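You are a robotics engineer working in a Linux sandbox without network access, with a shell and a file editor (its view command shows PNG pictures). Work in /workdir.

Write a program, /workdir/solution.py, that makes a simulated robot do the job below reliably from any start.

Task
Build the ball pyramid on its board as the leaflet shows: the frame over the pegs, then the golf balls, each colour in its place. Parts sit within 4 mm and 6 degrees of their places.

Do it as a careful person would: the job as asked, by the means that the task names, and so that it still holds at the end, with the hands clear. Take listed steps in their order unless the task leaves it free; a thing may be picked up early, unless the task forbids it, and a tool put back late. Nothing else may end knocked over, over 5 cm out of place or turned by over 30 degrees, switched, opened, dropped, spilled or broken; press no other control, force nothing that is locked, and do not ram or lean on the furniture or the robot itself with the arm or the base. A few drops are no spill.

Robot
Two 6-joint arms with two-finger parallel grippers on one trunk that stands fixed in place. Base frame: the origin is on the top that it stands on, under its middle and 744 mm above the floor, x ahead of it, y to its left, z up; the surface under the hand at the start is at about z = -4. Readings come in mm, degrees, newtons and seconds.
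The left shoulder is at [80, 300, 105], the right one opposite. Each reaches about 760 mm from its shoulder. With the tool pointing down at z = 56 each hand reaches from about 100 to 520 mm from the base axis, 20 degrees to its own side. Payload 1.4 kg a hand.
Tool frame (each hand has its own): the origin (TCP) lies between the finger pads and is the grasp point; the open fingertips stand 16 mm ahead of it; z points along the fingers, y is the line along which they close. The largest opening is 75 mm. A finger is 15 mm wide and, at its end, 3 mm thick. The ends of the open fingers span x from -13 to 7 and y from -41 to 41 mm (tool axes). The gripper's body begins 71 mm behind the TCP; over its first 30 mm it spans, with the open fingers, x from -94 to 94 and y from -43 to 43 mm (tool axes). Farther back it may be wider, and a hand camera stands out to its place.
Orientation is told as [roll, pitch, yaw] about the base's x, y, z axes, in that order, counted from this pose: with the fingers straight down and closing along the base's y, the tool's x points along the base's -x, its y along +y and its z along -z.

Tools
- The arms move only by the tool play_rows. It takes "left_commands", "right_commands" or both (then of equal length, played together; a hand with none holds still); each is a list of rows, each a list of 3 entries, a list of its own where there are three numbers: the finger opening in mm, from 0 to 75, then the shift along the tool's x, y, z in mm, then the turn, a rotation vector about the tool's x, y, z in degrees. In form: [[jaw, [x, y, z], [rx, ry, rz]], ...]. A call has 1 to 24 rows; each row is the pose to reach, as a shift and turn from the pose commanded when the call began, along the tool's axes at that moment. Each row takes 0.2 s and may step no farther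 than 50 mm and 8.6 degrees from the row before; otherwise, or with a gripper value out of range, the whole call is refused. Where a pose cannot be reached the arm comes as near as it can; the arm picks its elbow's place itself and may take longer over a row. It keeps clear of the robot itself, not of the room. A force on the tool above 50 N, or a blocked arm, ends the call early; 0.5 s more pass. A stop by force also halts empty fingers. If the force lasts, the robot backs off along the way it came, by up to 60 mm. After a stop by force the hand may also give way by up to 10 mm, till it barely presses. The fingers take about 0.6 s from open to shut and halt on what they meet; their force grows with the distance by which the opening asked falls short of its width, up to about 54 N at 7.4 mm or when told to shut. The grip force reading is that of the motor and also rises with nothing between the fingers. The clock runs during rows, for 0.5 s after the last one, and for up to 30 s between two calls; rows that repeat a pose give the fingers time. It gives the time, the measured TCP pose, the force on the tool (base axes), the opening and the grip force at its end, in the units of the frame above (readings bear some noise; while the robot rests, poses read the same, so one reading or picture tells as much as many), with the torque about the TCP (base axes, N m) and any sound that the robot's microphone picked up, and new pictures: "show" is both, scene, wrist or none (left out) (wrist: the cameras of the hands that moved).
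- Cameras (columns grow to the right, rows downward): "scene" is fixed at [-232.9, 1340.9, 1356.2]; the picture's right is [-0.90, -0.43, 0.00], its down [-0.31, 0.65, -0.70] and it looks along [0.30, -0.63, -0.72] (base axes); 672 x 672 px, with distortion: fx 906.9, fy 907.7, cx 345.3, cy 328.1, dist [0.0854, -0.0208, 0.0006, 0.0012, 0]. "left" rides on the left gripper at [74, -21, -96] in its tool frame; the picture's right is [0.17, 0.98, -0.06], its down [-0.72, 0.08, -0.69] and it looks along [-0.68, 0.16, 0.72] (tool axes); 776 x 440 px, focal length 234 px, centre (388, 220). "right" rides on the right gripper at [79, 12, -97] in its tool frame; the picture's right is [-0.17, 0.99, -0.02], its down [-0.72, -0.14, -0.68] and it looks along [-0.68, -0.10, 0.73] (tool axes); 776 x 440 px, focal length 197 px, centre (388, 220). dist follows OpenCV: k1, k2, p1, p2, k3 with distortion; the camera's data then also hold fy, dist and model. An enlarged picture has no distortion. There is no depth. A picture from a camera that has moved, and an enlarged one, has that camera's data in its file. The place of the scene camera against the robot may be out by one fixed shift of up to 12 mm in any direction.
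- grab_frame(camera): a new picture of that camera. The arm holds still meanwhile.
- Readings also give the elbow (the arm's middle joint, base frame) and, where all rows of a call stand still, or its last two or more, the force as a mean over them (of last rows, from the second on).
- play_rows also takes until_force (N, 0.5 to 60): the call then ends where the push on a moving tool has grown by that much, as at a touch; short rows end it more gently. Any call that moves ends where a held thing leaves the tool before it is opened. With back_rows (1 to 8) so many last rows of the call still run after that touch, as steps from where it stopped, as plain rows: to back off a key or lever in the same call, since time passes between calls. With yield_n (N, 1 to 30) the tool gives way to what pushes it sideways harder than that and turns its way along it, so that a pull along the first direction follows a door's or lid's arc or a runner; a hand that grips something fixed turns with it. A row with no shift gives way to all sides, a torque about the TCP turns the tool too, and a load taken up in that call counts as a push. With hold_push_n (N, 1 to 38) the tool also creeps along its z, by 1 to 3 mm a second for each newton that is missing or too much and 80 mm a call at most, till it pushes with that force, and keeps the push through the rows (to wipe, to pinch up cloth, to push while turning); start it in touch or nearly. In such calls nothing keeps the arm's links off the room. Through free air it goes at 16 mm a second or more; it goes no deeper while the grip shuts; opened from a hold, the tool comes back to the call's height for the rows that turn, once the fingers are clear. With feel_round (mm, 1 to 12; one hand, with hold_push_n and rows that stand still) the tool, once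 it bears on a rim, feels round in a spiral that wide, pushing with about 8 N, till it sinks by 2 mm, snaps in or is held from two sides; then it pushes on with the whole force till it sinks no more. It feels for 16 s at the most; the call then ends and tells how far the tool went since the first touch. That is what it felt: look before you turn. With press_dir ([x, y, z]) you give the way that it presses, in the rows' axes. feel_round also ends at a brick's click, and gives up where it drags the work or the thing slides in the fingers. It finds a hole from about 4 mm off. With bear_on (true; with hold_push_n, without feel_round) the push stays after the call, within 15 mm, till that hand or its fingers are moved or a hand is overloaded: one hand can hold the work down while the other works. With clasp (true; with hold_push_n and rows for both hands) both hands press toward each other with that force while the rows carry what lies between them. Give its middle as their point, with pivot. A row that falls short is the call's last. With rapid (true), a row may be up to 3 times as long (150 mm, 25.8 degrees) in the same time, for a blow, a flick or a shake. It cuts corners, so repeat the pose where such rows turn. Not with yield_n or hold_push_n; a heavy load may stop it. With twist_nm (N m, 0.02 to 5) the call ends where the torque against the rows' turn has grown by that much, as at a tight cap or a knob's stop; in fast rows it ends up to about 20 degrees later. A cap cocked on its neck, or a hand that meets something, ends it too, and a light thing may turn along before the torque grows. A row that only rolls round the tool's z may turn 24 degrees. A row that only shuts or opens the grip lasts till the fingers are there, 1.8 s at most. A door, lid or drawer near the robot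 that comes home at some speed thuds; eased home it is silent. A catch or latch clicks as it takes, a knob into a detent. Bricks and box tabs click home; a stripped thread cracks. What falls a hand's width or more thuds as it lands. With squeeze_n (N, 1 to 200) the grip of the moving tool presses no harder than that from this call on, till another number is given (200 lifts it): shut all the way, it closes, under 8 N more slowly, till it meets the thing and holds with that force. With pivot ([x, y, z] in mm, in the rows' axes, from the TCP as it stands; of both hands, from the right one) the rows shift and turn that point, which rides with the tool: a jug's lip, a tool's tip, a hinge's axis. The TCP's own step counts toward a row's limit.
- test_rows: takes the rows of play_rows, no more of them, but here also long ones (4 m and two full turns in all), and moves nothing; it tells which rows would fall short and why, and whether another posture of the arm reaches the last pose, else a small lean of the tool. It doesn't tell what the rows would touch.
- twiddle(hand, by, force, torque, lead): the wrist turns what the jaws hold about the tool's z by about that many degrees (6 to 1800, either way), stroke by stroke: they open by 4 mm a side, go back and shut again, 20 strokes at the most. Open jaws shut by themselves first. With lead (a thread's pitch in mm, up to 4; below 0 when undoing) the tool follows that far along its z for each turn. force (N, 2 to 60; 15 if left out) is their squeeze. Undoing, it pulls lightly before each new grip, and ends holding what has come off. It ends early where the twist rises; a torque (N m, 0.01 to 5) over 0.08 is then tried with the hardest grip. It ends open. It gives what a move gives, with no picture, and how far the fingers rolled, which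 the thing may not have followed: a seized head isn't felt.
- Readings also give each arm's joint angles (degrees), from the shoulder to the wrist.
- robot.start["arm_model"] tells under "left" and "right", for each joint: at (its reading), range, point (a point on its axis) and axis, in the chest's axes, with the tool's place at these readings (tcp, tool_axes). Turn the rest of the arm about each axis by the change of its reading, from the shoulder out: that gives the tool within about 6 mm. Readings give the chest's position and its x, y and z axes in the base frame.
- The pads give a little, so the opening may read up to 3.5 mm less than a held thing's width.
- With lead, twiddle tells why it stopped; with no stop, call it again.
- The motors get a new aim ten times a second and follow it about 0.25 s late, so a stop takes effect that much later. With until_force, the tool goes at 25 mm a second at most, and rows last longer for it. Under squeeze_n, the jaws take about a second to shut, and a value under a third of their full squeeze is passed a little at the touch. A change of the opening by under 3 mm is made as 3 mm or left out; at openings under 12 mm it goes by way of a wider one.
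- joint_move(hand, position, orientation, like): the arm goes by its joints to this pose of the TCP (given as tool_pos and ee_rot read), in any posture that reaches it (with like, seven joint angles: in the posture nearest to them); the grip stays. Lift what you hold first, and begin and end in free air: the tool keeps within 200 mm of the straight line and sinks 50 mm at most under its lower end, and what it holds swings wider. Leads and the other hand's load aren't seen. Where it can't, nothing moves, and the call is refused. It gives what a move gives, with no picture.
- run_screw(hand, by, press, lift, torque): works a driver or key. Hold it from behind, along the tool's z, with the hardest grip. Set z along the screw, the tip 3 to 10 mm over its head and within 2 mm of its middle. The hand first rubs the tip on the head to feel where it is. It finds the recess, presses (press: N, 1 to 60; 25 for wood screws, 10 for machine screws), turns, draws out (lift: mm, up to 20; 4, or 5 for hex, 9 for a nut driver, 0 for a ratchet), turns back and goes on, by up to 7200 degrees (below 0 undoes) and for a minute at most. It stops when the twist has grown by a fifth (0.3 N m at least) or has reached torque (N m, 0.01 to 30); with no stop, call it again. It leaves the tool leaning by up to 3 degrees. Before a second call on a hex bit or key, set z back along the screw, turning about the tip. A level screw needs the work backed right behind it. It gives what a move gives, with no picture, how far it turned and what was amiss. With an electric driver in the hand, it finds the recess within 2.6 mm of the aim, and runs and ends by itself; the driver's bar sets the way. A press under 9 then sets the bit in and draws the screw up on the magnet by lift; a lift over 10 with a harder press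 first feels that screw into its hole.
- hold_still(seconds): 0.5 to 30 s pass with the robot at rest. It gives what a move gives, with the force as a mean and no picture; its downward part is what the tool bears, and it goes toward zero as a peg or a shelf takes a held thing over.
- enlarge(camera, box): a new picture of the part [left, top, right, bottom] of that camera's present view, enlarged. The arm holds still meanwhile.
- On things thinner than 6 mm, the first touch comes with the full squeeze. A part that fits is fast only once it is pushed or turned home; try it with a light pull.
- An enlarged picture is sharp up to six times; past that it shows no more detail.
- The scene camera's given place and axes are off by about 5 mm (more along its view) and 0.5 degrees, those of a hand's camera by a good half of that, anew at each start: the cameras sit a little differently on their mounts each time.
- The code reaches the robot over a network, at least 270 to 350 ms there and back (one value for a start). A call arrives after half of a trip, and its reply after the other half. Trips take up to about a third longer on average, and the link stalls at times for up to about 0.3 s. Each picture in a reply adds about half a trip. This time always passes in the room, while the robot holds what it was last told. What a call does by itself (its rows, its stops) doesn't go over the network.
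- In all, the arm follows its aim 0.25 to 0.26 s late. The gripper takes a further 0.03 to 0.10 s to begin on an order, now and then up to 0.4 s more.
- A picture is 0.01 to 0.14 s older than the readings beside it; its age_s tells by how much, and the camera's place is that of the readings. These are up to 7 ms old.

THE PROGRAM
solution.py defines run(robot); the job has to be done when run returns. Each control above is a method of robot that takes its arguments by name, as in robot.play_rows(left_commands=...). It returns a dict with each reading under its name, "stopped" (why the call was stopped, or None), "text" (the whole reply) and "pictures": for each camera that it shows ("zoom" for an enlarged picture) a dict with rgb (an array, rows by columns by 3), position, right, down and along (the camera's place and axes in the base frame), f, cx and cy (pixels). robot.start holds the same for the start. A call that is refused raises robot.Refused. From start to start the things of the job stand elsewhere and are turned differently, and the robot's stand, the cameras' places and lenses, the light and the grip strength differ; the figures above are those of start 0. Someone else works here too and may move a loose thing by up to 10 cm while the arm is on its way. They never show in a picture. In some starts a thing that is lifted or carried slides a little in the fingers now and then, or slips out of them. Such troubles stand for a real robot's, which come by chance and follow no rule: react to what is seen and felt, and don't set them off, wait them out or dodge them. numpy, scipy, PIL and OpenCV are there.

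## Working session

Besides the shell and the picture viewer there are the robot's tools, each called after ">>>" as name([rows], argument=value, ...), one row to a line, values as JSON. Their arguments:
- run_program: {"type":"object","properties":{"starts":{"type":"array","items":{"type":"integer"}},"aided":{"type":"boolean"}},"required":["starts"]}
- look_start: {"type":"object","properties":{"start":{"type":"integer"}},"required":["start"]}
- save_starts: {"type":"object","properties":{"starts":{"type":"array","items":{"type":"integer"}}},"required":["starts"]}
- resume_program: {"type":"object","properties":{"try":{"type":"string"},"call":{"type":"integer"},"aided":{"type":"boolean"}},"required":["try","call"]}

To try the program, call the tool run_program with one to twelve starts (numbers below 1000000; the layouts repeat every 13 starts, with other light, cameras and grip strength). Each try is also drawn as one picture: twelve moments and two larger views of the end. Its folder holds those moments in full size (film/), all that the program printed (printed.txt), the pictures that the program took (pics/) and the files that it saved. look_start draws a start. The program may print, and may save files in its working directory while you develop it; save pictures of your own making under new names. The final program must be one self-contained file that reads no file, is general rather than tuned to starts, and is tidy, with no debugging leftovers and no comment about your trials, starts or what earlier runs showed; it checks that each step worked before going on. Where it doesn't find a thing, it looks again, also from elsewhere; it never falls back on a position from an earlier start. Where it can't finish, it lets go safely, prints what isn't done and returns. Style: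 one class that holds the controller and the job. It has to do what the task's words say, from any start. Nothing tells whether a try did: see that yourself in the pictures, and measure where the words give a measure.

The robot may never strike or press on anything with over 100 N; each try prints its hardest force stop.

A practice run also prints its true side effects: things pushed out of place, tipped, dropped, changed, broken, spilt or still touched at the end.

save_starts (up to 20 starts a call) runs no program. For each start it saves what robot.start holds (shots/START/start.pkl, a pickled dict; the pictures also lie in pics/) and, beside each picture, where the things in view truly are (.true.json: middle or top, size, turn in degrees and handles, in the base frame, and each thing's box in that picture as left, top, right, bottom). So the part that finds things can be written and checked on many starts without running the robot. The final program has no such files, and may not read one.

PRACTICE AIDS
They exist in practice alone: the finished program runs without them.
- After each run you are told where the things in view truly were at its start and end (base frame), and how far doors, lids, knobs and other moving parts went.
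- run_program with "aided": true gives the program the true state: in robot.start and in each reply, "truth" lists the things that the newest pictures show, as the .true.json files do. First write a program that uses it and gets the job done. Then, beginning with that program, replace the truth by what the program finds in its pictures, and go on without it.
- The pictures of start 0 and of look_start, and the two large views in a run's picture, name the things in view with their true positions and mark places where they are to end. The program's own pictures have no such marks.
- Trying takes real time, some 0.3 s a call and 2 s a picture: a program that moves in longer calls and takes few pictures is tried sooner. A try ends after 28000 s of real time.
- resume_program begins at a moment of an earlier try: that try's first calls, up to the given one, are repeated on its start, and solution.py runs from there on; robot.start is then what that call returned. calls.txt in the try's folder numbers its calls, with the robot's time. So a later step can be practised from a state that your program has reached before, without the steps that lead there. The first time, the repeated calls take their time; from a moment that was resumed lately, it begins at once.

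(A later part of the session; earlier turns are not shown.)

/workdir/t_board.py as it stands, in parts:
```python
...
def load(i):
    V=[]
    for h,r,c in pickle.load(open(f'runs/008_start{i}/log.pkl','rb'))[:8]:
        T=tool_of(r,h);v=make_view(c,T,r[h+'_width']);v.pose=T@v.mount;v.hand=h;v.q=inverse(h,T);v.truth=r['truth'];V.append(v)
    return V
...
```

```bash
cd /workdir && cat src/30_moving.py src/40_seeing.py
```

```text
class PyramidBuilder:
    """Controls both arms and builds the pyramid."""

    def __init__(self, robot):
        self.robot = robot
        self.arms = {hand: Record(hand=hand, q=MID_REACH, faults=FAULT_MEAN, held=None)
                     for hand in SIDE}
        self.take_readings(robot.start)
        for hand, arm in self.arms.items():
            arm.aim, arm.jaw = arm.q, arm.width
            arm.lens = make_view(robot.start["pictures"][hand], arm)
        self.scale, self.table = 1.0, TABLE_GUESS
        self.board = self.leaflet = None
        self.loose, self.sightings = [], []
        self.random, self.offsets = np.random.default_rng(0), itertools.cycle(SURVEY_OFFSETS)
        self.bare = np.zeros(GRID.shape[:2], bool)
        self.steps = [Record(kind=kind, seat=seat, done=False) for kind, seat in leaflet_steps()]

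    # ------------------------------------------------------------ moving

    def take_readings(self, reply):
        for hand, arm in self.arms.items():
            tool = shift(*reply[f"{hand}_tool_pos"])
            tool[:3, :3] = Rotation.from_euler("xyz", reply[f"{hand}_ee_rot"], True).as_matrix()
            motors = inverse(hand, tool @ TOOL_DOWN)
            arm.q = np.clip(arm.q, motors - BACKLASH, motors + BACKLASH)
            arm.width = reply[f"{hand}_width"]

    def tool(self, arm, q=None):
        """Where the tool truly is, now or at these joint readings."""
        return true_tool(arm.hand, arm.faults, arm.q if q is None else q)

    def posture(self, arm, tool):
        """The joint readings at which the tool truly has this pose."""
        q = inverse(arm.hand, inv(foot_error(arm.hand, arm.faults)) @ tool)
        return q - joint_error(arm.faults, q - joint_error(arm.faults, q))

    def send(self, arm, postures, **options):
        """Play these postures as the rows of one call."""
        origin = inv(forward(arm.hand, arm.aim))
        steps = [twist(origin @ forward(arm.hand, q)).tolist() for q in postures]
        rows = [[float(np.clip(arm.jaw, 0, 75)), step[3:], step[:3]] for step in steps]
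        reply = self.robot.play_rows(**{f"{arm.hand}_commands": rows}, **options)
        self.take_readings(reply)
        arm.aim = arm.q if reply["stopped"] else postures[-1]
        note('  STOPPED', reply["stopped"], reply["text"][:300]) if reply["stopped"] else None  #DEV
        return reply

    def move(self, arm, postures, pace=1.0, **options):
        """Go through these postures, easing in and out.  False if the arm was stopped."""
        knots = np.array([arm.aim, *postures])
        fine = np.vstack([np.linspace(a, b, 2 + int(abs(b - a).max()))
                          for a, b in zip(knots, knots[1:])])
        poses = [forward(arm.hand, q) for q in fine]
        steps = np.array([twist(inv(a) @ b) for a, b in zip(poses, poses[1:])]).reshape(-1, 2, 3)
        rows = np.r_[0, np.cumsum((norm(steps, axis=2) / [7.5, 42]).max(1) / pace + 1e-6)]
        calls = int(np.ceil(rows[-1] / 22))
        count = int(np.ceil(rows[-1] / calls)) + 2
        speeds = np.minimum(3, np.minimum(1 + np.arange(count), count - np.arange(count)))
        for call in range(calls):
            at = (call + np.cumsum(speeds) / speeds.sum()) * rows[-1] / calls
            stretch = np.transpose([np.interp(at, rows, joint) for joint in fine.T])
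            if self.send(arm, stretch, **options)["stopped"]:
                return False
        return True

    def follow(self, arm, tools, pace):
        """Go through these tool poses, making up for the lag that friction leaves in the joints."""
        lag = np.clip(arm.aim - arm.q, -1, 1)
        return self.move(arm, [self.posture(arm, tool) + lag for tool in tools], pace)

    def glide(self, arm, tool, within):
        """Go slowly and straight to a tool pose.  Returns how far from it the TCP ends."""
        for _ in range(3):
            line = [between(self.tool(arm), tool, part / 4) for part in (1, 2, 3, 4)]
            if not self.follow(arm, line, 0.3):
                return np.inf
            off, askew = (self.tool(arm) - tool)[:3, 3], twist(self.tool(arm) @ inv(tool))[2]
            note('   glide', off, round(askew, 2), 'F', LOG.last[arm.hand + '_force'])  #DEV
            if norm([*off[:2], off[2] / 3, 2 * askew]) < within or norm(off) > 7:
                break
        return norm(off)

    def set_jaw(self, arm, jaw):
        arm.jaw = jaw
        self.send(arm, [arm.aim] * 3)

    # ------------------------------------------------------------ what is where

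    def thing(self, kind, pose):
        return Record(kind=kind, scale=self.scale, pose=pose)

    def seated(self, step):
        """The part of a step as it lies in its place."""
        seat = shift(*(self.scale - 1) * step.seat[:3, 3]) @ step.seat
        return Record(kind=step.kind, scale=self.scale, pose=self.board.pose @ seat, step=step)

    def pyramid(self, but=None):
        return [self.board] + [self.seated(step) for step in without(self.steps, but) if step.done]

    def scene(self):
        return [thing for thing in self.pyramid() + [self.leaflet] + self.loose if thing]

    def carried(self, arm, q=None):
        return [moved(arm.held, self.tool(arm, q) @ arm.held.pose)] if arm.held else []

    def partner(self, arm):
        return without(self.arms.values(), arm)[0]

    def robot_solids(self, arm):
        other = self.partner(arm)
        return mast_solids() + arm_solids(other.hand, other.q)

    # ------------------------------------------------------------ seeing

    def look(self, arm):
        picture = self.send(arm, [arm.aim], show="wrist")["pictures"][arm.hand]
        return self.view_of(arm, picture)

    def view_of(self, arm, picture):
        view = make_view(picture, arm)
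        view.robot = self.robot_solids(arm) + arm_solids(arm.hand, arm.q)[:3]
        view.load = self.carried(arm)
        return view

    def in_sight(self, view, points, things):
        """Which points the view shows, past the robot, its load and these things."""
        shown = sample(view.open, project(view, points)) > 0.99
        if shown.any():
            screens = view.robot + solids_of(things + view.load)
            shown[shown] = ~hidden(view.pose[:3, 3], points[shown], screens)
        return shown

    def shades(self, view, thing, colour, others):
        """For each point of a thing's face that the view shows, whether it has this colour."""
        points = face(thing, view.pose[:3, 3])
        points = points[self.in_sight(view, points, others)]
        return sample(coloured(view, colour), project(view, points))

    def fit(self, view, group, others, spread, *reaches):
        """Fit a rigid group of things to a view.  The result stands for the first of them."""
        fit = moved(group[0], group[0].pose)
        for reach in reaches:
            pose = fit.pose
            parts = [moved(thing, pose @ inv(group[0].pose) @ thing.pose) for thing in group]
            edges = np.vstack([outline(part, view.pose[:3, 3]) for part in parts])
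            edges = edges[self.in_sight(view, edges[:, :3], parts + others)]
            fit.shown, fit.support = len(edges), 0.0
            if fit.shown < 12:
                break
            edges = np.c_[apply(inv(pose), edges[:, :3]), edges[:, 3:] @ pose[:3, :3]]
            fit.pose, fit.support, fit.doubt = fit_edges(view, edges, pose, spread, reach)
        return fit

    def fit_board(self, view, pose):
        """The board, with what is on it, fitted from a rough pose; None if it isn't there."""
        group = [moved(thing, pose @ inv(self.board.pose) @ thing.pose) for thing in self.pyramid()]
        fit = self.fit(view, group, [], (5, 5, 5, 30, 30, 30), 8, 4)
        return fit if fit.support > 0.8 and fit.shown > 200 else None

    def search_board(self, view):
        """Fits of the board anywhere in a view."""
        eye, top = view.pose[:3, 3], self.table + self.scale * BOARD_HIGH
        patterns = []
        for size, yaw in itertools.product((0.94, 1, 1.06), range(0, 360, 5)):
            pose = shift(0, 0, top) @ turn(0, 0, yaw)
            edges = outline(Record(kind="board", scale=size * self.scale, pose=pose), eye)
            patterns.append(edge_pattern(pose, edges[edges[:, 2] > top - 1][::3]))
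        matches = best_matches(edge_field(*from_above(view, top, view.lab)), patterns, 5)
        return list(filter(None, (self.fit_board(view, pose) for _, pose in matches)))

    def search_leaflet(self, view):
        """Fits of the leaning leaflet, which is found by its lower edge on the table."""
        inside = corners((10, 30), range(-180, 181, 20), (0,))
        outside = np.vstack([inside[:19] * -1, corners((3, 8), (-245, -230, 230, 245), (0,))])
        patterns = [patch_pattern(shift(0, 0, self.table) @ turn(0, 0, yaw), inside, outside)
                    for yaw in range(-60, 61, 3)]
        paper = from_above(view, self.table, coloured(view, "light") - coloured(view, "table"))[1]
        eye, fits = view.pose[:3, 3], []
        for (_, pose), scale, aside in itertools.product(
                best_matches(paper[..., None], patterns, 3), (0.94, 1, 1.06), (-15, 15)):
            pose = pose @ shift(0, aside, 0) @ turn(0, -SHEET_SLOPE, 0)
            fit = self.fit(view, [Record(kind="leaflet", scale=scale, pose=pose)], [],
                           (2, 2, 2, 25, 25, 25), 16, 5)
            if fit.support > 0.85:
                stretch = (self.table - eye[2]) / (fit.pose[2, 3] - eye[2])
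                fit.pose[:3, 3] = eye + stretch * (fit.pose[:3, 3] - eye)
                fit.scale *= stretch
                fits.append(fit)
        return fits

    def ball_heights(self):
        """The height of a ball's middle where it rests on each cell of the grid."""
        radius, top = self.scale * BALL, self.board.pose[2, 3]
        on_board = distance(grid_at(top - 5), solids_of([self.board])[:1]) < 0
        heights = radius + np.where(on_board, top - 3, self.table + 2)
        for ball in self.pyramid():
            if ball.kind in BALL_COLOURS:
                rise = 4 * radius ** 2 - ((GRID - ball.pose[:2, 3]) ** 2).sum(2)
                heights = np.maximum(heights, (rise > 0) * (ball.pose[2, 3] + np.sqrt(abs(rise))))
        return heights

    def rail_seeds(self, view, kind):
        """Rough poses at which a view may show a rail."""
        half, top = RAIL_HOLE[kind] + 10, self.table + self.scale * RAIL_HIGH
        inside = corners(np.linspace(3 - half, half - 3, 13), (-6, 6), (0,))
        outside = np.vstack([inside * [1, 3, 1], corners((-half - 5, half + 5), (-5, 0, 5), (0,))])
        level = shift(0, 0, (self.table + top) / 2)
        patterns = [patch_pattern(level @ turn(0, 0, yaw), self.scale * inside,
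                                  self.scale * outside) for yaw in range(0, 180, 3)]
        mask = cv2.blur(from_above(view, top, coloured(view, kind))[1], (3, 3))
        return [pose for score, pose in best_matches(mask[..., None], patterns, 5) if score > 0.4]

    def confirm(self, view, guess):
        """A ball or a rail fitted from a rough pose; None if the view doesn't bear it out."""
        others = [thing for thing in self.scene()
                  if thing.kind in ("board", "leaflet") or overlap(guess, thing) < 0.4]
        ball = guess.kind in BALL_COLOURS
        fit = self.fit(view, [guess], others, (0.05, 0.05, 3, 8, 8, 3 if ball else 0.5), 6, 3)
        if fit.support < (0.7 if ball else 0.6) or fit.shown < (20 if ball else 60):
            return None
        shades = self.shades(view, fit, fit.kind, others)
        lowest = self.table + self.scale * (BALL if ball else RAIL_HIGH / 2) - 1
        fit.pose = slid(fit.pose, view.pose[:3, 3], max(fit.pose[2, 3], lowest))
        fit.view, fit.range = view, norm(fit.pose[:3, 3] - view.pose[:3, 3])
        return fit if shades.sum() > 0.6 * max(len(shades), 15) and fit.doubt[3, 3] < 16 else None

    def map_table(self, views):
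        """Note where the bare table shows, and where its top ends."""
        for view in views:
            self.bare |= from_above(view, self.table, coloured(view, "table"))[1] > 0.5
        patches = cv2.morphologyEx(np.uint8(self.bare), cv2.MORPH_OPEN, np.ones((7, 7)))
        borders = cv2.findContours(patches, cv2.RETR_EXTERNAL, cv2.CHAIN_APPROX_SIMPLE)[0]
        largest = max(map(cv2.contourArea, borders))
        cells = np.vstack([border for border in borders if cv2.contourArea(border) > largest / 10])
        self.top = cv2.fillConvexPoly(0 * patches, cv2.convexHull(cells), 1)

    def observe(self, view):
        """Bring the loose things up to date with a view."""
        self.loose = [thing for thing in self.loose if self.shades(
            view, thing, "table", without(self.scene(), thing)).sum() < 25]
        guesses, heights = list(self.loose), self.ball_heights()
        for kind in BALL_COLOURS:
            guesses += [self.thing(kind, shift(*seed))
                        for seed in ball_seeds(view, kind, heights, self.scale * BALL)]
        for kind in {step.kind for step in self.steps if not step.done} & set(RAIL_HOLE):
            guesses += [self.thing(kind, pose) for pose in self.rail_seeds(view, kind)]
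        for guess in guesses:
            if not on_grid(self.top, guess.pose[:3, 3]):
                continue
            if any(overlap(guess, thing) > 0.4 and getattr(thing, "view", view) is view
                   for thing in self.scene()):
                continue
            seen = self.confirm(view, guess)
            if not seen or any(overlap(seen, part) > 0.4 for part in self.pyramid()):
                continue
            same = [thing for thing in self.loose if overlap(seen, thing) > 0.4]
            if not same:
                self.loose.append(seen)
            elif seen.range < max(same[0].range, 300):
                vars(same[0]).update(vars(seen))

    # ------------------------------------------------------------ learning the scene

    def note_board(self, view, fit):
        """Keep a sighting of the board, free of scale, for the calibration."""
        seen = inv(view.pose) @ fit.pose
        seen[:3, 3] /= fit.scale
        doubt = fit.doubt + np.diag([0.13, 0.13, 0.1, 0.45, 0.45, 0.55]) ** 2
        self.sightings.append((view, seen, inv(np.linalg.cholesky(doubt))))

    def calibrate(self):
        """Solve for the arms' faults, the scale, the table's height and the board's place.

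        Returns how badly each sighting fits, in standard deviations.
        """
        def adopt(x):
            for arm, part in zip(self.arms.values(), x[5:].reshape(2, -1)):
                arm.faults = FAULT_MEAN + FAULT_SPREAD * part
            self.scale, self.table = 1 + 0.05 * x[3], TABLE_GUESS + 5 * x[4]
            top = self.table + self.scale * BOARD_HIGH
            pose = shift(*place[3:5] + 5 * x[:2], top) @ turn(0, 0, place[2] + x[2])
            self.board = self.thing("board", pose)
            errors = []
            for view, seen, weigh in self.sightings:
                camera = true_camera(view, self.arms[view.hand].faults)
                board = camera @ shift(*(self.scale - 1) * seen[:3, 3]) @ seen
                errors.append(weigh @ twist(inv(pose) @ board))
            return np.array(errors)

        def misfit(x):
            errors = adopt(x)
            size = (errors ** 2).sum(1, keepdims=True) / 30 + 1e-9
            astray = [(self.tool(arm, MID_REACH) - forward(hand, MID_REACH))[:3, 3] / 3
                      for hand, arm in self.arms.items()]
            return np.r_[np.ravel(errors * np.sqrt(np.log1p(size) / size)), np.ravel(astray), x[3:]]

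        place = twist(self.board.pose)
        best = least_squares(misfit, np.zeros(5 + 2 * len(FAULT_MEAN)), ftol=1e-4, max_nfev=40).x
        return np.sqrt((adopt(best) ** 2).mean(1))

    def lookouts(self, arm):
        """Some postures, clear of everything, from which a hand's camera sees the whole board."""
        marks = apply(self.board.pose, corners((-100, 0, 100), (-110, 0, 95), (0,)))
        middle, solids = self.board.pose[:3, 3], self.obstacles(arm)
        lens, options = arm.lens, []
        for _ in range(20000):
            q = self.random.uniform([-120, -35, 45, -10, -40, -110], [120, 55, 150, 85, 40, 110])
            q[0] = self.bearing(arm, middle) + q[0] / 3
            lens.q = q
            lens.pose = true_camera(lens, arm.faults)
            sight = lens.pose[:3, 3] - middle
            if (norm(sight) < 380 and sight[2] > max(0.7 * norm(sight), 200)
                    and sample(lens.open, project(lens, marks)).mean() > 0.85
                    and self.clearance(arm, q, arm.jaw, solids) > 55):
                options.append(Record(q=q, eye=lens.pose[:3, 3]))
            if len(options) > 100:
                break
        return options

    def viewpoints(self, arm, count):
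        """Lookouts that are as unlike as can be."""
        options, chosen = [lookout.q for lookout in self.lookouts(arm)], [arm.q]
        while options and len(chosen) <= count:
            gaps = norm((np.array(options)[:, None] - chosen) / [1, 1, 1, 1, 1, 2], axis=2)
            chosen.append(options[gaps.min(1).argmax()])
        return sorted(chosen[1:], key=lambda q: abs(q[5] - arm.q[5]))

    def survey(self):
        """Views of the table from above, all round both arms; from other places each time."""
        offset = next(self.offsets)
        return [self.look(arm) for arm in self.arms.values() for swing in SURVEY_SWINGS
                if self.travel(arm, MIRROR[arm.hand] * (SURVEY + (swing + offset) * SWING), NARROW)]

    def learn_scene(self):
        """Find the board, calibrate both arms on it and list the things on the table."""
        self.board, self.leaflet, self.sightings = None, None, []
        views = self.survey()
        self.board = self.thing("board", np.eye(4))
        fits = [(view, fit) for view in views for fit in self.search_board(view)]
        if not fits:
            self.board = None
            return False
        self.board = max((fit for _, fit in fits), key=lambda fit: (fit.support - 0.8) * fit.shown)
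        for view in views:
            agreeing = [fit for seen, fit in fits if seen is view
                        and norm(twist(inv(self.board.pose) @ fit.pose) * [5, 5, 5, 1, 1, 1]) < 90]
            if agreeing:
                self.note_board(view, max(agreeing, key=lambda fit: fit.support))
        self.calibrate()
        if not self.find_leaflet(views):
            return False
        for arm in reversed(self.arms.values()):
            for q in self.viewpoints(arm, 6):
                if self.travel(arm, q):
                    views.append(self.look(arm))
                    fit = self.fit_board(views[-1], self.board.pose) or max(
                        self.search_board(views[-1]), key=lambda fit: fit.support, default=None)
                    if fit:
                        self.note_board(views[-1], fit)
                        self.calibrate()
        misfits = self.calibrate()
        sound = [view.hand for (view, _, _), misfit in zip(self.sightings, misfits) if misfit < 3]
        if min(map(sound.count, SIDE)) < 5 or not self.find_leaflet(views):
            return False
        self.map_table(views)
        for view in views:
            self.observe(view)
        return True

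    def find_leaflet(self, views):
        for view in views:
            view.pose = true_camera(view, self.arms[view.hand].faults)
        fits = [fit for view in views for fit in self.search_leaflet(view)]
        self.leaflet = max(fits, key=lambda fit: fit.support * fit.shown, default=None)
        return self.leaflet is not None
```

```bash
cd /workdir && cat src/50_planning.py src/60_job.py
```

```text
    # ------------------------------------------------------------ planning

    def bearing(self, arm, point):
        x, y = point[:2] - SHOULDER[:2] * [1, SIDE[arm.hand]]
        return np.degrees(np.arctan2(y, x))

    def stretch(self, arm, thing):
        return norm(thing.pose[:2, 3] - SHOULDER[:2] * [1, SIDE[arm.hand]])

    def nearest_arm(self, thing):
        return min(self.arms.values(), key=lambda arm: self.stretch(arm, thing))

    def obstacles(self, arm, but=None):
        """What an arm has to keep clear of while the other one is parked."""
        other = self.partner(arm).hand
        return (solids_of(without(self.scene(), but)) + mast_solids()
                + arm_solids(other, MIRROR[other] * PARKED))

    def clearance(self, arm, q, jaw, solids):
        """The least room round a hand and its forearm, less a margin that grows from the tips."""
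        frames = arm_frames(arm.hand, q + joint_error(arm.faults, q))
        _, elbow, wrist, palm, tool = foot_error(arm.hand, arm.faults) @ frames
        camera = apply(arm.lens.mount, corners((-14, 14), (-14, 14), (-32, -4)))
        local = np.vstack([gripper_points(round(jaw)), camera, camera * [0.5, 1, 1] - [0, 0, 15]])
        hand, margin = apply(tool, local), 0.05 * (FINGERTIP - local[:, 2])
        links = np.vstack([np.linspace(elbow[:3, 3], wrist[:3, 3], 5),
                           apply(palm, [(0, 0, 0), (-60, 0, 0)])])
        gaps = distance(np.vstack([hand, links]), solids) - np.r_[margin, np.full(len(links), 50)]
        own = distance(hand, arm_solids(arm.hand, q)[:3]) - margin
        floor = 3 * (hand[:, 2] - self.table - margin)
        return min(gaps.min(), own.min(), floor.min())

    def route(self, arm, goal):
        """Postures that lead to the goal, drawn up and in as far as it takes to pass clear."""
        def room(q):
            gaps = [distance(points, solids).min() - radius
                    for points, radius in map(core, self.carried(arm, q))]
            return min(gaps + [self.clearance(arm, q, max(arm.jaw, arm.width), solids)])

        def drawn_in(q, part):
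            return q + part * (PARKED - q) * [0, 1, 1, 1, 1, 0]

        solids, ends = self.obstacles(arm), (arm.aim, goal)
        known = [(self.tool(arm, q)[:3, 3], room(q)) for q in ends]
        routes = []
        for parts in sorted(itertools.product((0, 0.25, 0.55, 1), repeat=2), key=sum):
            knots = [ends[0], *map(drawn_in, ends, parts), goal]
            spare = np.inf
            for a, b in zip(knots, knots[1:]):
                for q in np.linspace(a, b, 2 + int(abs((b - a) / [1, 1, 1, 2, 2, 3]).max() / 5))[1:]:
                    here = self.tool(arm, q)[:3, 3]
                    need = min(30, *(gap - 4 + 0.15 * norm(here - end) for end, gap in known))
                    spare = min(spare, room(q) - need)
            routes.append((spare, knots[1:]))
            if spare >= 0:
                break
        spare, knots = max(routes, key=lambda route: route[0])
        return knots if spare > -20 else None

    def transfer(self, arm, goal):
        if norm(goal - arm.aim) < 0.01:
            return True
        knots = self.route(arm, goal)
        note('  NO ROUTE', arm.aim, goal) if not knots else None  #DEV
        return bool(knots) and self.move(arm, knots)

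    def park(self, arm):
        return self.transfer(arm, MIRROR[arm.hand] * PARKED)

    def travel(self, arm, goal, jaw=None):
        """Park the other arm, then take this one to a posture, and its empty fingers to jaw."""
        arm.jaw = arm.jaw if arm.held or jaw is None else jaw
        return self.park(self.partner(arm)) and self.transfer(arm, goal)

    def turnings(self, arm, thing):
        """The poses that look like a thing's own, with how awkward each is for the arm."""
        if thing.kind in RAIL_HOLE:
            return [(0, thing.pose), (0, thing.pose @ turn(0, 0, 180))]
        facing = shift(*thing.pose[:3, 3]) @ turn(0, 0, self.bearing(arm, thing.pose[:3, 3]))
        angles = corners((-35, -20, -8, 4, 15, 25, 35, 45, 53, 60), (-22, 0, 22),
                         np.arange(-112.5, 113, 7.5))
        return [(abs(lean - 15) / 15 + abs(aside) / 20 + abs(roll) / 90,
                 facing @ turn(0, -lean, 0) @ turn(aside, 0, 0) @ turn(0, 0, roll))
                for lean, aside, roll in angles]

    def grips(self, kind):
        """The poses in the tool's frame in which a thing may be held, with their drawbacks."""
        if kind in BALL_COLOURS:
            return [(0, shift(0, 0, 7) @ TOOL_DOWN)]
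        grips = []
        for lean, along in corners((-25, -12, 0, 12, 25, 38), (-25, 0, 15, 28, 42)):
            tips = gripper_points(0) @ turn(0, -lean, 0)[2, :3]
            tool = shift(-along * self.scale, 0, tips.max() + 3.5 - self.scale * RAIL_HIGH / 2)
            grips.append((abs(lean + 3) / 12 + abs(along - 28) / 12,
                          inv(tool @ turn(0, -lean, 0) @ TOOL_DOWN)))
        return sorted(grips, key=lambda grip: grip[0])

    def approach(self, arm, tool):
        """The postures from a tool pose straight up, then back along the fingers."""
        return [self.posture(arm, shift(0, 0, up) @ tool @ shift(0, 0, -back))
                for up, back in ((0, 0), (12, 0), (RISE, 0), (RISE + 5, 20), (RISE + 10, 40))]

    def reach(self, arm, thing, grip, solids, placing):
        """The best way for an arm to take or leave a thing in its pose with this grip, or None."""
        width = 2 * core(thing)[1]
        drops = (0, 2, 4, 7) if placing else (0,)
        jaws = ((0, width + 12), (0.5, width + 6)) if placing else ((0, width + 16), (3, width + 8))
        options = [(awkward + narrow + drop / 2, shift(0, 0, drop) @ pose @ inv(grip), jaw)
                   for awkward, pose in self.turnings(arm, thing)
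                   for drop in drops for narrow, jaw in jaws]
        nearby = [part for part in solids if distance(thing.pose[:3, 3], [part]) < 90]
        best = Record(cost=np.inf)
        for cost, tool, jaw in sorted(options, key=lambda option: option[0]):
            if cost >= best.cost:
                break
            if joint_room(self.posture(arm, tool)) < 1:
                continue
            hand = apply(tool, gripper_points(round(jaw)))
            cost += 4 * (not on_grid(self.bare, hand[hand[:, 2] < self.table + TRAY_HIGH]).all())
            room = distance(hand, nearby).min()
            if room < 0 or cost + ROOM - room >= best.cost:
                continue
            postures = self.approach(arm, tool)
            slack = min(map(joint_room, postures))
            points, radius = core(moved(thing, self.tool(arm, postures[3]) @ grip))
            room = min(ROOM, slack, distance(points, nearby).min() - radius)
            for q in postures:
                if room > 0 and cost + ROOM - room < best.cost:
                    room = min(room, self.clearance(arm, q, jaw, solids))
            if room > 0 and cost + ROOM - room < best.cost:
                best = Record(cost=cost + ROOM - room, tool=tool, jaw=jaw, hover=postures[-1])
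        return best if best.cost < np.inf else None

    def plan(self, thing, goals, limit):
        """The best arm and grip to carry a thing to one of the goals, or None within the limit."""
        best = Record(cost=limit)
        for arm in self.arms.values():
            solids = self.obstacles(arm, thing)
            within = [goal for goal in goals
                      if max(self.stretch(arm, thing), self.stretch(arm, goal)) < 730]
            for cost, grip in self.grips(thing.kind):
                taking = within and cost < best.cost and self.reach(arm, thing, grip, solids, False)
                for goal in within if taking else ():
                    leaving = self.reach(arm, goal, grip, solids, True)
                    if leaving and cost + taking.cost + leaving.cost < best.cost:
                        best = Record(cost=cost + taking.cost + leaving.cost, arm=arm, grip=grip,
                                      thing=thing, goal=goal)
        return best if best.cost < limit else None

    def free_spots(self, thing, near):
        """A thing as it would lie at some bare places of the table, the nearest to a point first."""
        ball = thing.kind in BALL_COLOURS
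        room = CELL * cv2.distanceTransform(np.pad(np.uint8(self.bare), 1), cv2.DIST_L2, 3)
        middles = grid_at(self.table + self.scale * (BALL if ball else RAIL_HIGH / 2))[::8, ::8]
        solids, spots = solids_of(without(self.scene(), thing)), []
        for middle in sorted(middles.reshape(-1, 3), key=lambda middle: norm(middle[:2] - near)):
            for yaw in (0,) if ball else (0, 30, -30, 60, -60, 90):
                spot = moved(thing, shift(*middle) @ turn(0, 0, yaw))
                points, radius = core(spot)
                if (on_grid(room[1:-1, 1:-1], points).min() > radius + 20
                        and distance(points, solids + solids_of(spots)).min() > radius + 25):
                    spots.append(spot)
            if len(spots) >= 5:
                break
        return spots

    # ------------------------------------------------------------ checking

    def locate_board(self, view):
        """Correct the board's pose from a view that shows a part of it."""
        level = untwist(twist(self.board.pose) * [0, 0, 1, 1, 1, 0])
        level[2, 3] = self.table + self.scale * BOARD_HIGH
        group = [moved(thing, level @ inv(self.board.pose) @ thing.pose) for thing in self.pyramid()]
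        fit = self.fit(view, group, self.loose, (0.05, 0.05, 2, 5, 5, 0.5), 7, 3)
        note('  board', twist(inv(self.board.pose) @ fit.pose), 'sup %.2f' % fit.support, fit.shown)  #DEV
        if fit.support > 0.6 and fit.shown > 60:
            self.board = fit
        return self.board is fit

    def ball_sits(self, view, step):
        """Whether a step's ball is in its place, or None if the view can't tell."""
        ball = self.seated(step)
        fit = self.confirm(view, ball)
        if fit:
            return norm((fit.pose - ball.pose)[:3, 3] * [1, 1, 0.5]) < 6
        shades = self.shades(view, ball, step.kind, self.pyramid(but=step))
        return False if len(shades) > 15 and shades.mean() < 0.2 else None

    def rail_sits(self, view, step):
        """Whether a step's rail is right down on its pegs, or None if the view can't tell."""
        rail, fits = self.seated(step), []
        if parallax(rail, view.pose[:3, 3]) < 0.5:
            return None
        for first, second in corners((0, 8, 15), (0, 8, 15)):
            slope = np.degrees((first - second) / 2 / RAIL_HOLE[step.kind])
            guess = moved(rail, rail.pose @ shift(0, 0, (first + second) / 2) @ turn(0, slope, 0))
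            fits.append(self.fit(view, [guess], self.pyramid(but=step),
                                 (0.05, 0.3, 0.1, 0.5, 0.2, 0.3), 2.5))
        fit = max(fits, key=lambda fit: fit.support)
        note('  rail', step.kind, 'par %.2f' % parallax(rail, view.pose[:3, 3]), np.array([f.support for f in fits]), misplacement(fit, rail.pose)[:, 2], truth_off(rail))  #DEV
        return fits[0].support > max(0.55, fit.support - 0.03)

    def judge(self, view, steps):
        for step in steps:
            sits = (self.ball_sits if step.kind in BALL_COLOURS else self.rail_sits)(view, step)
            note('  JUDGED', step.kind, sits) if sits is not None and sits != step.done else None  #DEV
            step.done = step.done if sits is None else sits
            if step.done:
                self.loose = [thing for thing in self.loose
                              if overlap(thing, self.seated(step)) < 0.4]

    def inspect(self):
        """Look the board over from two places.  False if it wasn't seen where it stood."""
        arm, seen = self.nearest_arm(self.board), False
        balls = [step for step in self.steps if step.kind in BALL_COLOURS]
        rails = [step for step in self.steps if step.kind in RAIL_HOLE]
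        laid = [self.seated(step) for step in rails if step.done][-2:]
        if laid and not any(step.done for step in balls):
            lookouts = self.lookouts(arm)
            postures = [max(lookouts, key=lambda lookout: parallax(rail, lookout.eye)).q
                        for rail in laid if lookouts]
        else:
            postures, rails = self.viewpoints(arm, 2), []
        for q in postures:
            view = self.travel(arm, q, NARROW) and self.look(arm)
            if view and self.locate_board(view):
                seen = True
                self.judge(view, rails + balls)
                self.observe(view)
        return seen

    def search(self):
        """Look the whole table over again."""
        note('SEARCH')  #DEV
        views = self.survey()
        if not any([self.locate_board(view) for view in views]):
            fits = [fit for view in views for fit in self.search_board(view)]
            self.board = max(fits, key=lambda fit: fit.support * fit.shown, default=self.board)
        self.inspect()
        self.map_table(views)
        for view in views:
            self.observe(view)
        note(' found', ''.join(sorted(t.kind[0] for t in self.loose)))  #DEV

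    # ------------------------------------------------------------ picking and placing

    def holds(self, arm):
        """Whether the fingers are still kept apart by the thing that they took."""
        if arm.held and not -6 < arm.width - 2 * core(arm.held)[1] < 3:
            note('  LOST', arm.width, self.tool(arm)[:3, 3])  #DEV
            arm.held = None
        return arm.held is not None

    def withdraw(self, arm):
        return self.move(arm, self.approach(arm, self.tool(arm))[1:], pace=0.5)

    def pick(self, arm, thing, grip):
        """Look at a thing from close by, grip it and lift it."""
        for looks in range(4):
            way = self.reach(arm, thing, grip, self.obstacles(arm, thing), False)
            if way and looks and abs(way.hover - arm.aim).max() < 9:
                break
            if not (way and looks < 3 and self.travel(arm, way.hover, way.jaw)):
                return False
            view = self.look(arm)
            was = thing.pose  #DEV
            self.observe(view)
            note('  hover', thing.kind, 'seen', thing.view is view, thing.pose[:3, 3], 'moved', (thing.pose - was)[:3, 3], 'sup %.2f' % thing.support, thing.shown, 'truth', truth_off(thing))  #DEV
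            if thing.view is not view:
                self.loose = without(self.loose, thing)
                return False
        arm.jaw = way.jaw
        if self.glide(arm, shift(0, 0, RISE) @ way.tool, 3) < 7:
            fit = self.fit(self.look(arm), [thing], without(self.scene(), thing),
                           (0.05, 0.05, 0.3, 2, 2, 0.3), 5)
            note('  rise', (fit.pose - thing.pose)[:3, 3], 'sup %.2f' % fit.support, fit.shown)  #DEV
            tool = fit.pose @ inv(thing.pose) @ way.tool
            if fit.support > 0.4 and self.glide(arm, tool, 2) < 5:
                self.set_jaw(arm, 0)
                arm.held = moved(thing, grip)
                note('  width', arm.width, round(2 * core(thing)[1], 1), (self.tool(arm) - tool)[:3, 3])  #DEV
                if self.holds(arm):
                    self.loose = without(self.loose, thing)
                else:
                    self.set_jaw(arm, way.jaw)
        self.withdraw(arm)
        return self.holds(arm)

    def measure_load(self, arm, view):
        """Correct the pose of the held thing, which may have slid in the fingers."""
        view.load = []
        ball = arm.held.kind in BALL_COLOURS
        spread = (0.1, 0.1, 0.1, 3, 1, 3) if ball else (0.1, 1, 0.5, 8, 1, 0.7)
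        fits = [self.fit(view, self.carried(arm), [], spread, reach, 3) for reach in (5, 10, 20)]
        fit = max(fits, key=lambda fit: fit.support)
        note('  load', twist(inv(arm.held.pose) @ inv(self.tool(arm)) @ fit.pose), np.array([f.support for f in fits]), fit.shown)  #DEV
        if fit.support > 0.5:
            arm.held.pose = inv(self.tool(arm)) @ fit.pose
        view.load = self.carried(arm)
        return fit.support > 0.5

    def take_aim(self, arm):
        """Measure the held part and the board in one picture."""
        view = self.look(arm)
        return self.holds(arm) and self.measure_load(arm, view) and self.locate_board(view)

    def seat_rail(self, arm, seat):
        """Lower a rail over its pegs.  It leans outwards and rocks, so that the laps clear."""
        def height():
            return (self.carried(arm)[0].pose - seat)[2, 3] / self.scale

        to_tool = inv(arm.held.pose)
        self.glide(arm, seat @ shift(0, 0, RAIL_HIGH / 2 - 1) @ to_tool, 3)
        note('  engaged', round(height(), 1))  #DEV
        outwards = 3.5 * np.sign(seat[:3, 1] @ (seat - self.board.pose)[:3, 3])
        for sway in (0, 4, 7, 7):
            if not self.holds(arm) or height() > 13:
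                return False
            rocking = [shift(-end * sway, outwards, 0) @ turn(0, end * sway / 3, 0)
                       for end in (1, -1, 1, 0)]
            tools = [seat @ shift(0, 0, -2) @ rock @ to_tool for rock in rocking]
            self.move(arm, [self.posture(arm, tool) for tool in tools], pace=0.07)
            note('  seat', sway, round(height(), 1), twist(inv(seat) @ self.carried(arm)[0].pose), 'F', LOG.last[arm.hand + '_force'])  #DEV
            if height() < 2.5:
                break
        return True

    def release(self, arm, jaw):
        self.set_jaw(arm, jaw)
        arm.held = None
        self.withdraw(arm)

    def place(self, arm, step):
        """Set the held part into its place on the board, and see whether it sits."""
        for looks in range(4):
            way = self.reach(arm, self.seated(step), arm.held.pose, self.obstacles(arm), True)
            if way and looks and abs(way.hover - arm.aim).max() < 9:
                break
            if not (way and looks < 3 and self.travel(arm, way.hover) and self.take_aim(arm)):
                return False
        note('  way %.1f' % way.cost, way.hover, 'drop %.0f' % (way.tool @ arm.held.pose - self.seated(step).pose)[2, 3])  #DEV
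        on_board = inv(self.board.pose) @ way.tool @ arm.held.pose
        for _ in range(4):
            self.glide(arm, shift(0, 0, RISE) @ self.board.pose @ on_board @ inv(arm.held.pose), 1.3)
            if not self.take_aim(arm):
                return False
            seat = self.board.pose @ on_board
            off = misplacement(self.carried(arm)[0], seat)
            note('  off', off[0], off[-1])  #DEV
            if norm(off[:, :2], axis=1).max() < 2:
                break
        if step.kind in RAIL_HOLE:
            seat[2, 3] = self.seated(step).pose[2, 3]
            if not self.seat_rail(arm, seat):
                return False
        elif self.glide(arm, seat @ inv(arm.held.pose), 2.5) > 9:
            return False
        self.release(arm, way.jaw)
        step.done = True
        view = self.look(arm)
        if self.locate_board(view):
            self.judge(view, [step])
            self.observe(view)
        note('  placed', step.done, 'truth', truth_off(self.seated(step)))  #DEV
        return step.done

    def lay_down(self, arm, spots):
        """Lay the held thing on the table, at the first of these spots that the arm can reach."""
        for spot in spots:
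            way = self.holds(arm) and self.reach(arm, spot, arm.held.pose, self.obstacles(arm), True)
            if way and self.travel(arm, way.hover):
                self.observe(self.look(arm))
                points, radius = core(spot)
                if distance(points, solids_of(self.scene())).min() > radius + 15:
                    self.glide(arm, shift(0, 0, RISE) @ way.tool, 4)
                    self.glide(arm, shift(0, 0, -1.5) @ way.tool, 3)
                    self.release(arm, way.jaw)
                    self.observe(self.look(arm))

    # ------------------------------------------------------------ the job

    def open_steps(self):
        """The steps that come next: those of one kind, but the middle ball on its own."""
        undone = [step for step in self.steps if not step.done]
        if undone and not undone[0].seat[:2, 3].any():
            return undone[:1]
        return [step for step in undone if step.kind == undone[0].kind]

    def next_move(self):
        """A plan to seat a part or, failing that, to bring one within reach or out of the way."""
        def remoteness(thing):
            return norm((thing.pose - self.board.pose)[:2, 3])

        def gap(thing, others):
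            points, radius = core(thing)
            return distance(points, solids_of(without(others, thing))).min() - radius

        seats = [self.seated(step) for step in self.open_steps()]
        parts = sorted((thing for thing in self.loose if thing.kind == seats[0].kind),
                       key=lambda thing: (remoteness(thing) > 120, -remoteness(thing)))
        blockers = [thing for thing in self.loose if gap(thing, seats + parts) < 8]
        builder = self.nearest_arm(self.board)
        for limit in (EASY, np.inf):
            for part in parts:
                free = [seat for seat in seats if gap(seat, without(self.loose, part)) > -2]
                plan = self.plan(part, free, limit)
                if plan:
                    return plan
            awkward = [part for part in parts if self.stretch(builder, part) > 520]
            for thing in awkward if limit == EASY else blockers + parts:
                plan = self.plan(thing, self.free_spots(thing, HANDOVER), np.inf)
                if plan:
                    return plan
        return None

    def advance(self):
        """Make one move.  True if it has put a part in its place."""
        plan = self.next_move()
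        note('STEP', plan and (plan.thing.kind, plan.arm.hand, plan.thing.pose[:3, 3], plan.goal.pose[:3, 3], round(float(plan.cost), 1)))  #DEV
        if not plan:
            self.search()
            return False
        arm, step = plan.arm, getattr(plan.goal, "step", None)
        if not self.pick(arm, plan.thing, plan.grip):
            note(' PICK FAILED')  #DEV
            return False
        if not step:
            self.lay_down(arm, [plan.goal])
        elif self.place(arm, step):
            if step.kind in RAIL_HOLE and self.open_steps()[0].kind != step.kind:
                self.inspect()
            return step.done
        note(' PLACE FAILED') if step else None  #DEV
        self.let_go(arm)
        if step and not self.inspect():
            self.search()
        return False

    def let_go(self, arm):
        if self.holds(arm):
            self.withdraw(arm)
            self.lay_down(arm, self.free_spots(arm.held, self.tool(arm)[:2, 3]))

    def build(self):
        """Work until the pyramid stands, or until it no longer grows."""
        if not any(self.learn_scene() for _ in SURVEY_OFFSETS):
            return
        most, setbacks = 0, 0
        while setbacks < PATIENCE and self.open_steps():
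            if self.advance() and not self.open_steps() and not self.inspect():
                self.search()
            count = sum(step.done for step in self.steps)
            most, setbacks = (count, 0) if count > most else (most, setbacks + 1)

    def finish(self):
        """Put down what is held, draw the hands back and say what is left to do."""
        for arm in self.arms.values():
            self.let_go(arm)
            self.park(arm)
        left = [step.kind + (" rail" if step.kind in RAIL_HOLE else " ball")
                for step in self.steps if not step.done]
        print("Not in place: " + ", ".join(left) if left else "The pyramid is built.")
```

```bash
cd /workdir && cat dev.py x3.py x4.py t_lib.py ed.py
```

```text
import pickle, time, traceback
np.set_printoptions(precision=2, suppress=True, linewidth=200)
class Logger:
    def __init__(s, robot):
        s.r = robot; s.start = robot.start; s.Refused = robot.Refused; s.log = [('start', {}, s.strip(robot.start))]; s.last = robot.start
    def strip(s, r):
        r = dict(r); r['pictures'] = {k: {a: b for a, b in p.items() if a != 'rgb'} for k, p in (r.get('pictures') or {}).items()}; return r
    def __getattr__(s, name):
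        def call(**kw):
            r = getattr(s.r, name)(**kw); s.log.append((name, kw, s.strip(r))); s.last = r; return r
        return call
LOG = None
def note(*a):
    with open('notes.txt', 'a') as f: print('[%d %.0fs]' % (len(LOG.log) - 1, LOG.last.get('time', 0)), *a, file=f)
def run(robot):
    global LOG
    LOG = Logger(robot)
    try:
        main(LOG)
    except Exception:
        print(traceback.format_exc()[-900:]); note(traceback.format_exc())
    finally:
        pickle.dump(LOG.log, open('log.pkl', 'wb'))
def truth_off(t):
    T = [np.array(x['centre']) - t.pose[:3, 3] for x in LOG.last.get('truth') or [] if t.kind in x['name']]
    return min(T, key=norm).round(1) if T else None
def main(robot):
    b = PyramidBuilder(robot)
    b.build()
    b.finish()
def main(robot):
    b = PyramidBuilder(robot); rng = np.random.default_rng(int(robot.start['pictures']['scene']['rgb'].sum()) % 99991); out = []
    for arm in b.arms.values(): arm.jaw = 58; b.park(arm)
    while len(out) < 700:
        arm = b.arms[rng.choice(['left', 'right'])]; h = arm.hand
        p = np.array([rng.uniform(-60, 260), rng.uniform(-560, 560), rng.choice([18, 18, 50, 100])])
        tool = shift(*p) @ turn(0, 0, b.bearing(arm, p)) @ turn(0, -rng.uniform(-25, 55), 0) @ turn(rng.uniform(-25, 25), 0, 0) @ turn(0, 0, rng.uniform(-112, 112)) @ TOOL_DOWN
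        q = inverse(h, tool)
        if joint_room(q) < 2 or q[2] < 38: continue
        arm.faults = 0 * FAULT_MEAN; b.table = -100
        c = b.clearance(arm, q, 58, b.obstacles(arm))
        if not -5 < c < 75: continue
        mid = q + (PARKED - q) * [0, 1, 1, 1, 1, 0]
        Q = list(np.linspace(arm.aim, mid, 4)[1:]) + list(np.linspace(mid, q, 5)[1:])
        o = inv(forward(h, arm.aim)); S = [twist(o @ forward(h, x)).tolist() for x in Q]
        try: r = robot.r.test_rows(**{h + '_commands': [[58.0, s[3:], s[:3]] for s in S]})['text']
        except robot.Refused as e: r = 'REFUSED ' + str(e)
        out.append((h, q, c, r))
    pickle.dump(out, open('probe.pkl', 'wb'))
import glob
open('v/all.py','w').write(''.join(open(f).read() for f in sorted(glob.glob('src/*.py'))))
exec(compile(''.join(open(f).read() for f in sorted(glob.glob('src/*.py'))),'v/all.py','exec'))
def note(*a): pass
def truth_off(t): return None
import pickle,time,sys,json
np.set_printoptions(precision=2,suppress=True,linewidth=200)
SC=[0.999,0.98,0.954,0.961,1.077,1.029,0.949,1.045,1.007,0.989,0.94,0.931,0.984]
def truth(i):
    T={}
    for k in (i%13,i%13+13):
      for f in glob.glob(f'shots/{k}/pics/*.true.json'):
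        for t in json.load(open(f))['things']: T[(t['name'],tuple(t['centre']))]=t
    return list(T.values())
def load8(i):
    b=PyramidBuilder(Record(start=pickle.load(open(f'shots/{i}/start.pkl','rb'))));V=[]
    for h,r,c in pickle.load(open(f'runs/008_start{i}/log.pkl','rb'))[:8]:
        b.take_readings(r);V.append(b.view_of(b.arms[h],c))
    return b,V
def load8c(i):
    b,V=load8(i);b.scale,b.table,P,F=pickle.load(open('v/cal8.pkl','rb'))[i];b.board=b.thing('board',P)
    for h in F:b.arms[h].faults=F[h]
    for v in V:v.pose=true_camera(v,F[v.hand])
    return b,V
def truth_things(i,b):
    T=truth(i);tb=[t for t in T if 'board' in t['name']][0];s=SC[i%13]
    B=shift(*tb['centre'][:2],tb['foot_top_z'][0]+20*s)@turn(0,0,tb['yaw'])@shift(0,11*s,0);W=b.board.pose@inv(B)
    return [Record(kind=t['name'].split()[0],pose=W@shift(*t['centre'])@turn(0,0,t['yaw'] or 0)) for t in T if 'board' not in t['name']]
def draw(b,v,things,zoom=1,text=None):
    im=np.uint8(np.clip(cv2.cvtColor(v.lab,cv2.COLOR_Lab2BGR)*255,0,255));im=cv2.resize(im,None,fx=zoom,fy=zoom,interpolation=cv2.INTER_CUBIC)
    for t in things:
        E=outline(t,v.pose[:3,3])[:,:3];ok=b.in_sight(v,E,things)
        for p in (project(v,E[ok])+.5)*zoom: cv2.circle(im,(int(p[0]),int(p[1])),0 if zoom<2 else 1,(255,255,0) if t.kind!='white' else (0,0,255),-1)
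        if hasattr(t,'label'): p=project(v,t.pose[:3,3])*zoom;cv2.putText(im,t.label,(int(p[0])+8,int(p[1])),0,.4,(0,255,255),1)
    if text: cv2.putText(im,text,(4,14),0,.5,(0,255,255),1)
    return im
def sheet(ims,cols,name='v/a.png'):
    ims=list(ims)+[ims[0]*0]*(-len(ims)%cols);cv2.imwrite(name,np.vstack([np.hstack(ims[i:i+cols]) for i in range(0,len(ims),cols)]))
def load_log(d):
    L=pickle.load(open(d+'/log.pkl','rb'));P={k:sorted(glob.glob(f'{d}/pics/*_{k}.png'),key=lambda f:int(f.split('/')[-1].split('_')[0])) for k in ('left','right','scene','zoom')}
    for _,_,r in L:
        for k,p in r['pictures'].items(): p['file']=P[k].pop(0) if P[k] else None
    return L
def with_pics(d,n,r):
    r=dict(r);r['pictures']={k:dict(p,rgb=cv2.imread(p['file'])[:,:,::-1].copy()) for k,p in r['pictures'].items()};return r
def load_run(d,upto=9999):
    L=load_log(d);b=PyramidBuilder(Record(start=with_pics(d,0,L[0][2])));V=[]
    for n,(name,kw,r) in enumerate(L[:upto]):
        if n and r['pictures']:
            b.take_readings(r)
            for h,c in with_pics(d,n,r)['pictures'].items():
                v=b.view_of(b.arms[h],c);v.n=n;V.append(v)
    return b,V
def load9(i):
    b,V=load_run(f'runs/009_start{i}');b.scale,b.table,P,F,_=pickle.load(open('v/cal9.pkl','rb'))[i];b.board=b.thing('board',P)
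    for h in F:b.arms[h].faults=F[h]
    for v in V:v.pose=true_camera(v,F[v.hand])
    return b,V
def angles(b,arm,tool):
    z=turn(0,0,-b.bearing(arm,tool[:3,3]))@tool
    return '%3.0f %3.0f %4.0f'%(np.degrees(np.arcsin(z[0,2])),np.degrees(np.arcsin(z[1,2])),b.posture(arm,tool)[5])
def pic(d,n,box=None,zoom=1):
    L=load_log(d);im=cv2.imread(list(L[n][2]['pictures'].values())[0]['file'])
    if box: im=im[box[1]:box[3],box[0]:box[2]]
    im=cv2.resize(im,None,fx=zoom,fy=zoom,interpolation=cv2.INTER_CUBIC);cv2.putText(im,f'{d[5:]} {n}',(4,14),0,.5,(0,255,255),1);return im
class Replay:
    """Feeds a logged run back to the program; raises StopIteration at call `upto`."""
    class Refused(Exception): pass
    def __init__(s,d,upto=9999):
        s.d=d;s.L=load_log(d);s.start=with_pics(d,0,s.L[0][2]);s.n=0;s.upto=upto
    def play_rows(s,**kw):
        s.n+=1
        if s.n>s.upto or s.n>=len(s.L): raise StopIteration
        return with_pics(s.d,s.n,s.L[s.n][2])
def load_cal(d):
    """Builder calibrated from the first 20 views of a run (cached), and all views by call number."""
    import os
    b,V=load_run(d);f=d+'/cal.pkl'
    if not os.path.exists(f):
        b.board=b.thing('board',np.eye(4));F=[(v,x) for v in V[:20] for x in sorted(b.search_board(v),key=lambda x:-x.support)[:1]]
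        b.board=max((x for _,x in F),key=lambda x:(x.support-.8)*x.shown)
        for v,x in F:
            if norm(twist(inv(b.board.pose)@x.pose)*[5,5,5,1,1,1])<120:b.note_board(v,x)
        b.calibrate();pickle.dump((b.scale,b.table,b.board.pose,{h:a.faults for h,a in b.arms.items()}),open(f,'wb'))
    b.scale,b.table,P,F=pickle.load(open(f,'rb'));b.board=b.thing('board',P)
    for h in F:b.arms[h].faults=F[h]
    for v in V:v.pose=true_camera(v,F[v.hand])
    return b,{v.n:v for v in V}
import re,glob
def sub(a,b):
    F=[f for f in sorted(glob.glob('src/*.py')) if a in open(f).read()]
    assert len(F)==1 and open(F[0]).read().count(a)==1,(F,a)
    s=open(F[0]).read();open(F[0],'w').write(s.replace(a,b))
def redef(name,text):
    """Replace a function or method by name."""
    for f in sorted(glob.glob('src/*.py')):
        s=open(f).read();m=re.search(r'^( *)def %s\(.*\n(?:\n*\1 .*\n)*'%name,s,re.M)
        if m: open(f,'w').write(s[:m.start()]+text+s[m.end()+(0 if text else 1):]);return
    assert 0,name
```

View /workdir/start0/pics/000_scene.png

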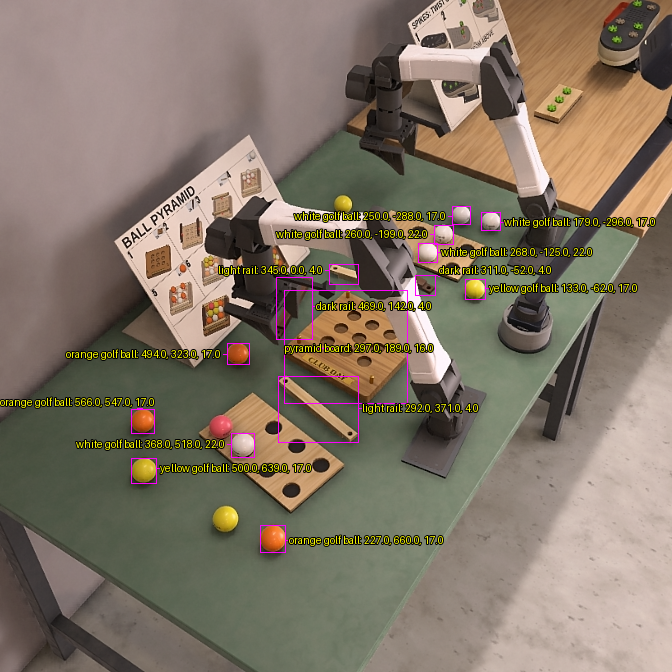

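```bash
cd /workdir && cat > t_x.py <<'E'
exec(open('t_lib.py').read())
import re,collections
D=sum([pickle.load(open(f'runs/012_start{i}/probe.pkl','rb')) for i in (1,2,3)],[])
C=collections.Counter(re.sub(r'-?[\d.]+','N',d[3]) for d in D)
for k,v in C.most_common(14): print(v,k[:420])
print(len(D))
E
python3 t_x.py
```

```text
1511 every row is in reach
142 left hand would fall short: row N (row N: joint N at its end (N is at the shoulder); short by N mm and N degrees; another posture of the arm reaches the last pose)
120 right hand would fall short: row N (row N: joint N at its end (N is at the shoulder); short by N mm and N degrees; another posture of the arm reaches the last pose)
54 left hand would fall short: row N (row N: the arm would meet the robot's body; short by N mm and N degrees; no clear posture reaches the last pose from here; it does with the tool turned by [N, N, N] degrees about the base axes)
47 right hand would fall short: row N (row N: the arm would meet the robot's body; short by N mm and N degrees; no clear posture reaches the last pose from here; it does with the tool turned by [N, N, N] degrees about the base axes)
23 left hand would fall short: row N (row N: the arm would meet the robot's body; short by N mm and N degrees; no clear posture reaches the last pose from here)
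18 right hand would fall short: row N, N (row N: joint N at its end (N is at the shoulder); short by N mm and N degrees; no clear posture reaches the last pose from here; it does with the tool turned by [N, N, N] degrees about the base axes)
18 right hand would fall short: row N (row N: the arm would meet the robot's body; short by N mm and N degrees; no clear posture reaches the last pose from here)
18 left hand would fall short: row N, N (row N: joint N at its end (N is at the shoulder); short by N mm and N degrees; no clear posture reaches the last pose from here; it does with the tool turned by [N, N, N] degrees about the base axes)
12 right hand would fall short: row N, N, N, N (row N: the arm would meet the robot's body; short by N mm and N degrees; another posture of the arm reaches the last pose)
12 left hand would fall short: row N, N (row N: joint N at its end (N is at the shoulder); short by N mm and N degrees; no clear posture reaches the last pose from here)
11 left hand would fall short: row N, N, N, N (row N: joint N at its end (N is at the shoulder); short by N mm and N degrees; another posture of the arm reaches the last pose)
10 right hand would fall short: row N, N (row N: joint N at its end (N is at the shoulder); short by N mm and N degrees; no clear posture reaches the last pose from here)
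8 right hand would fall short: row N, N, N (row N: the arm would meet the robot's body; short by N mm and N degrees; another posture of the arm reaches the last pose)
2100
```

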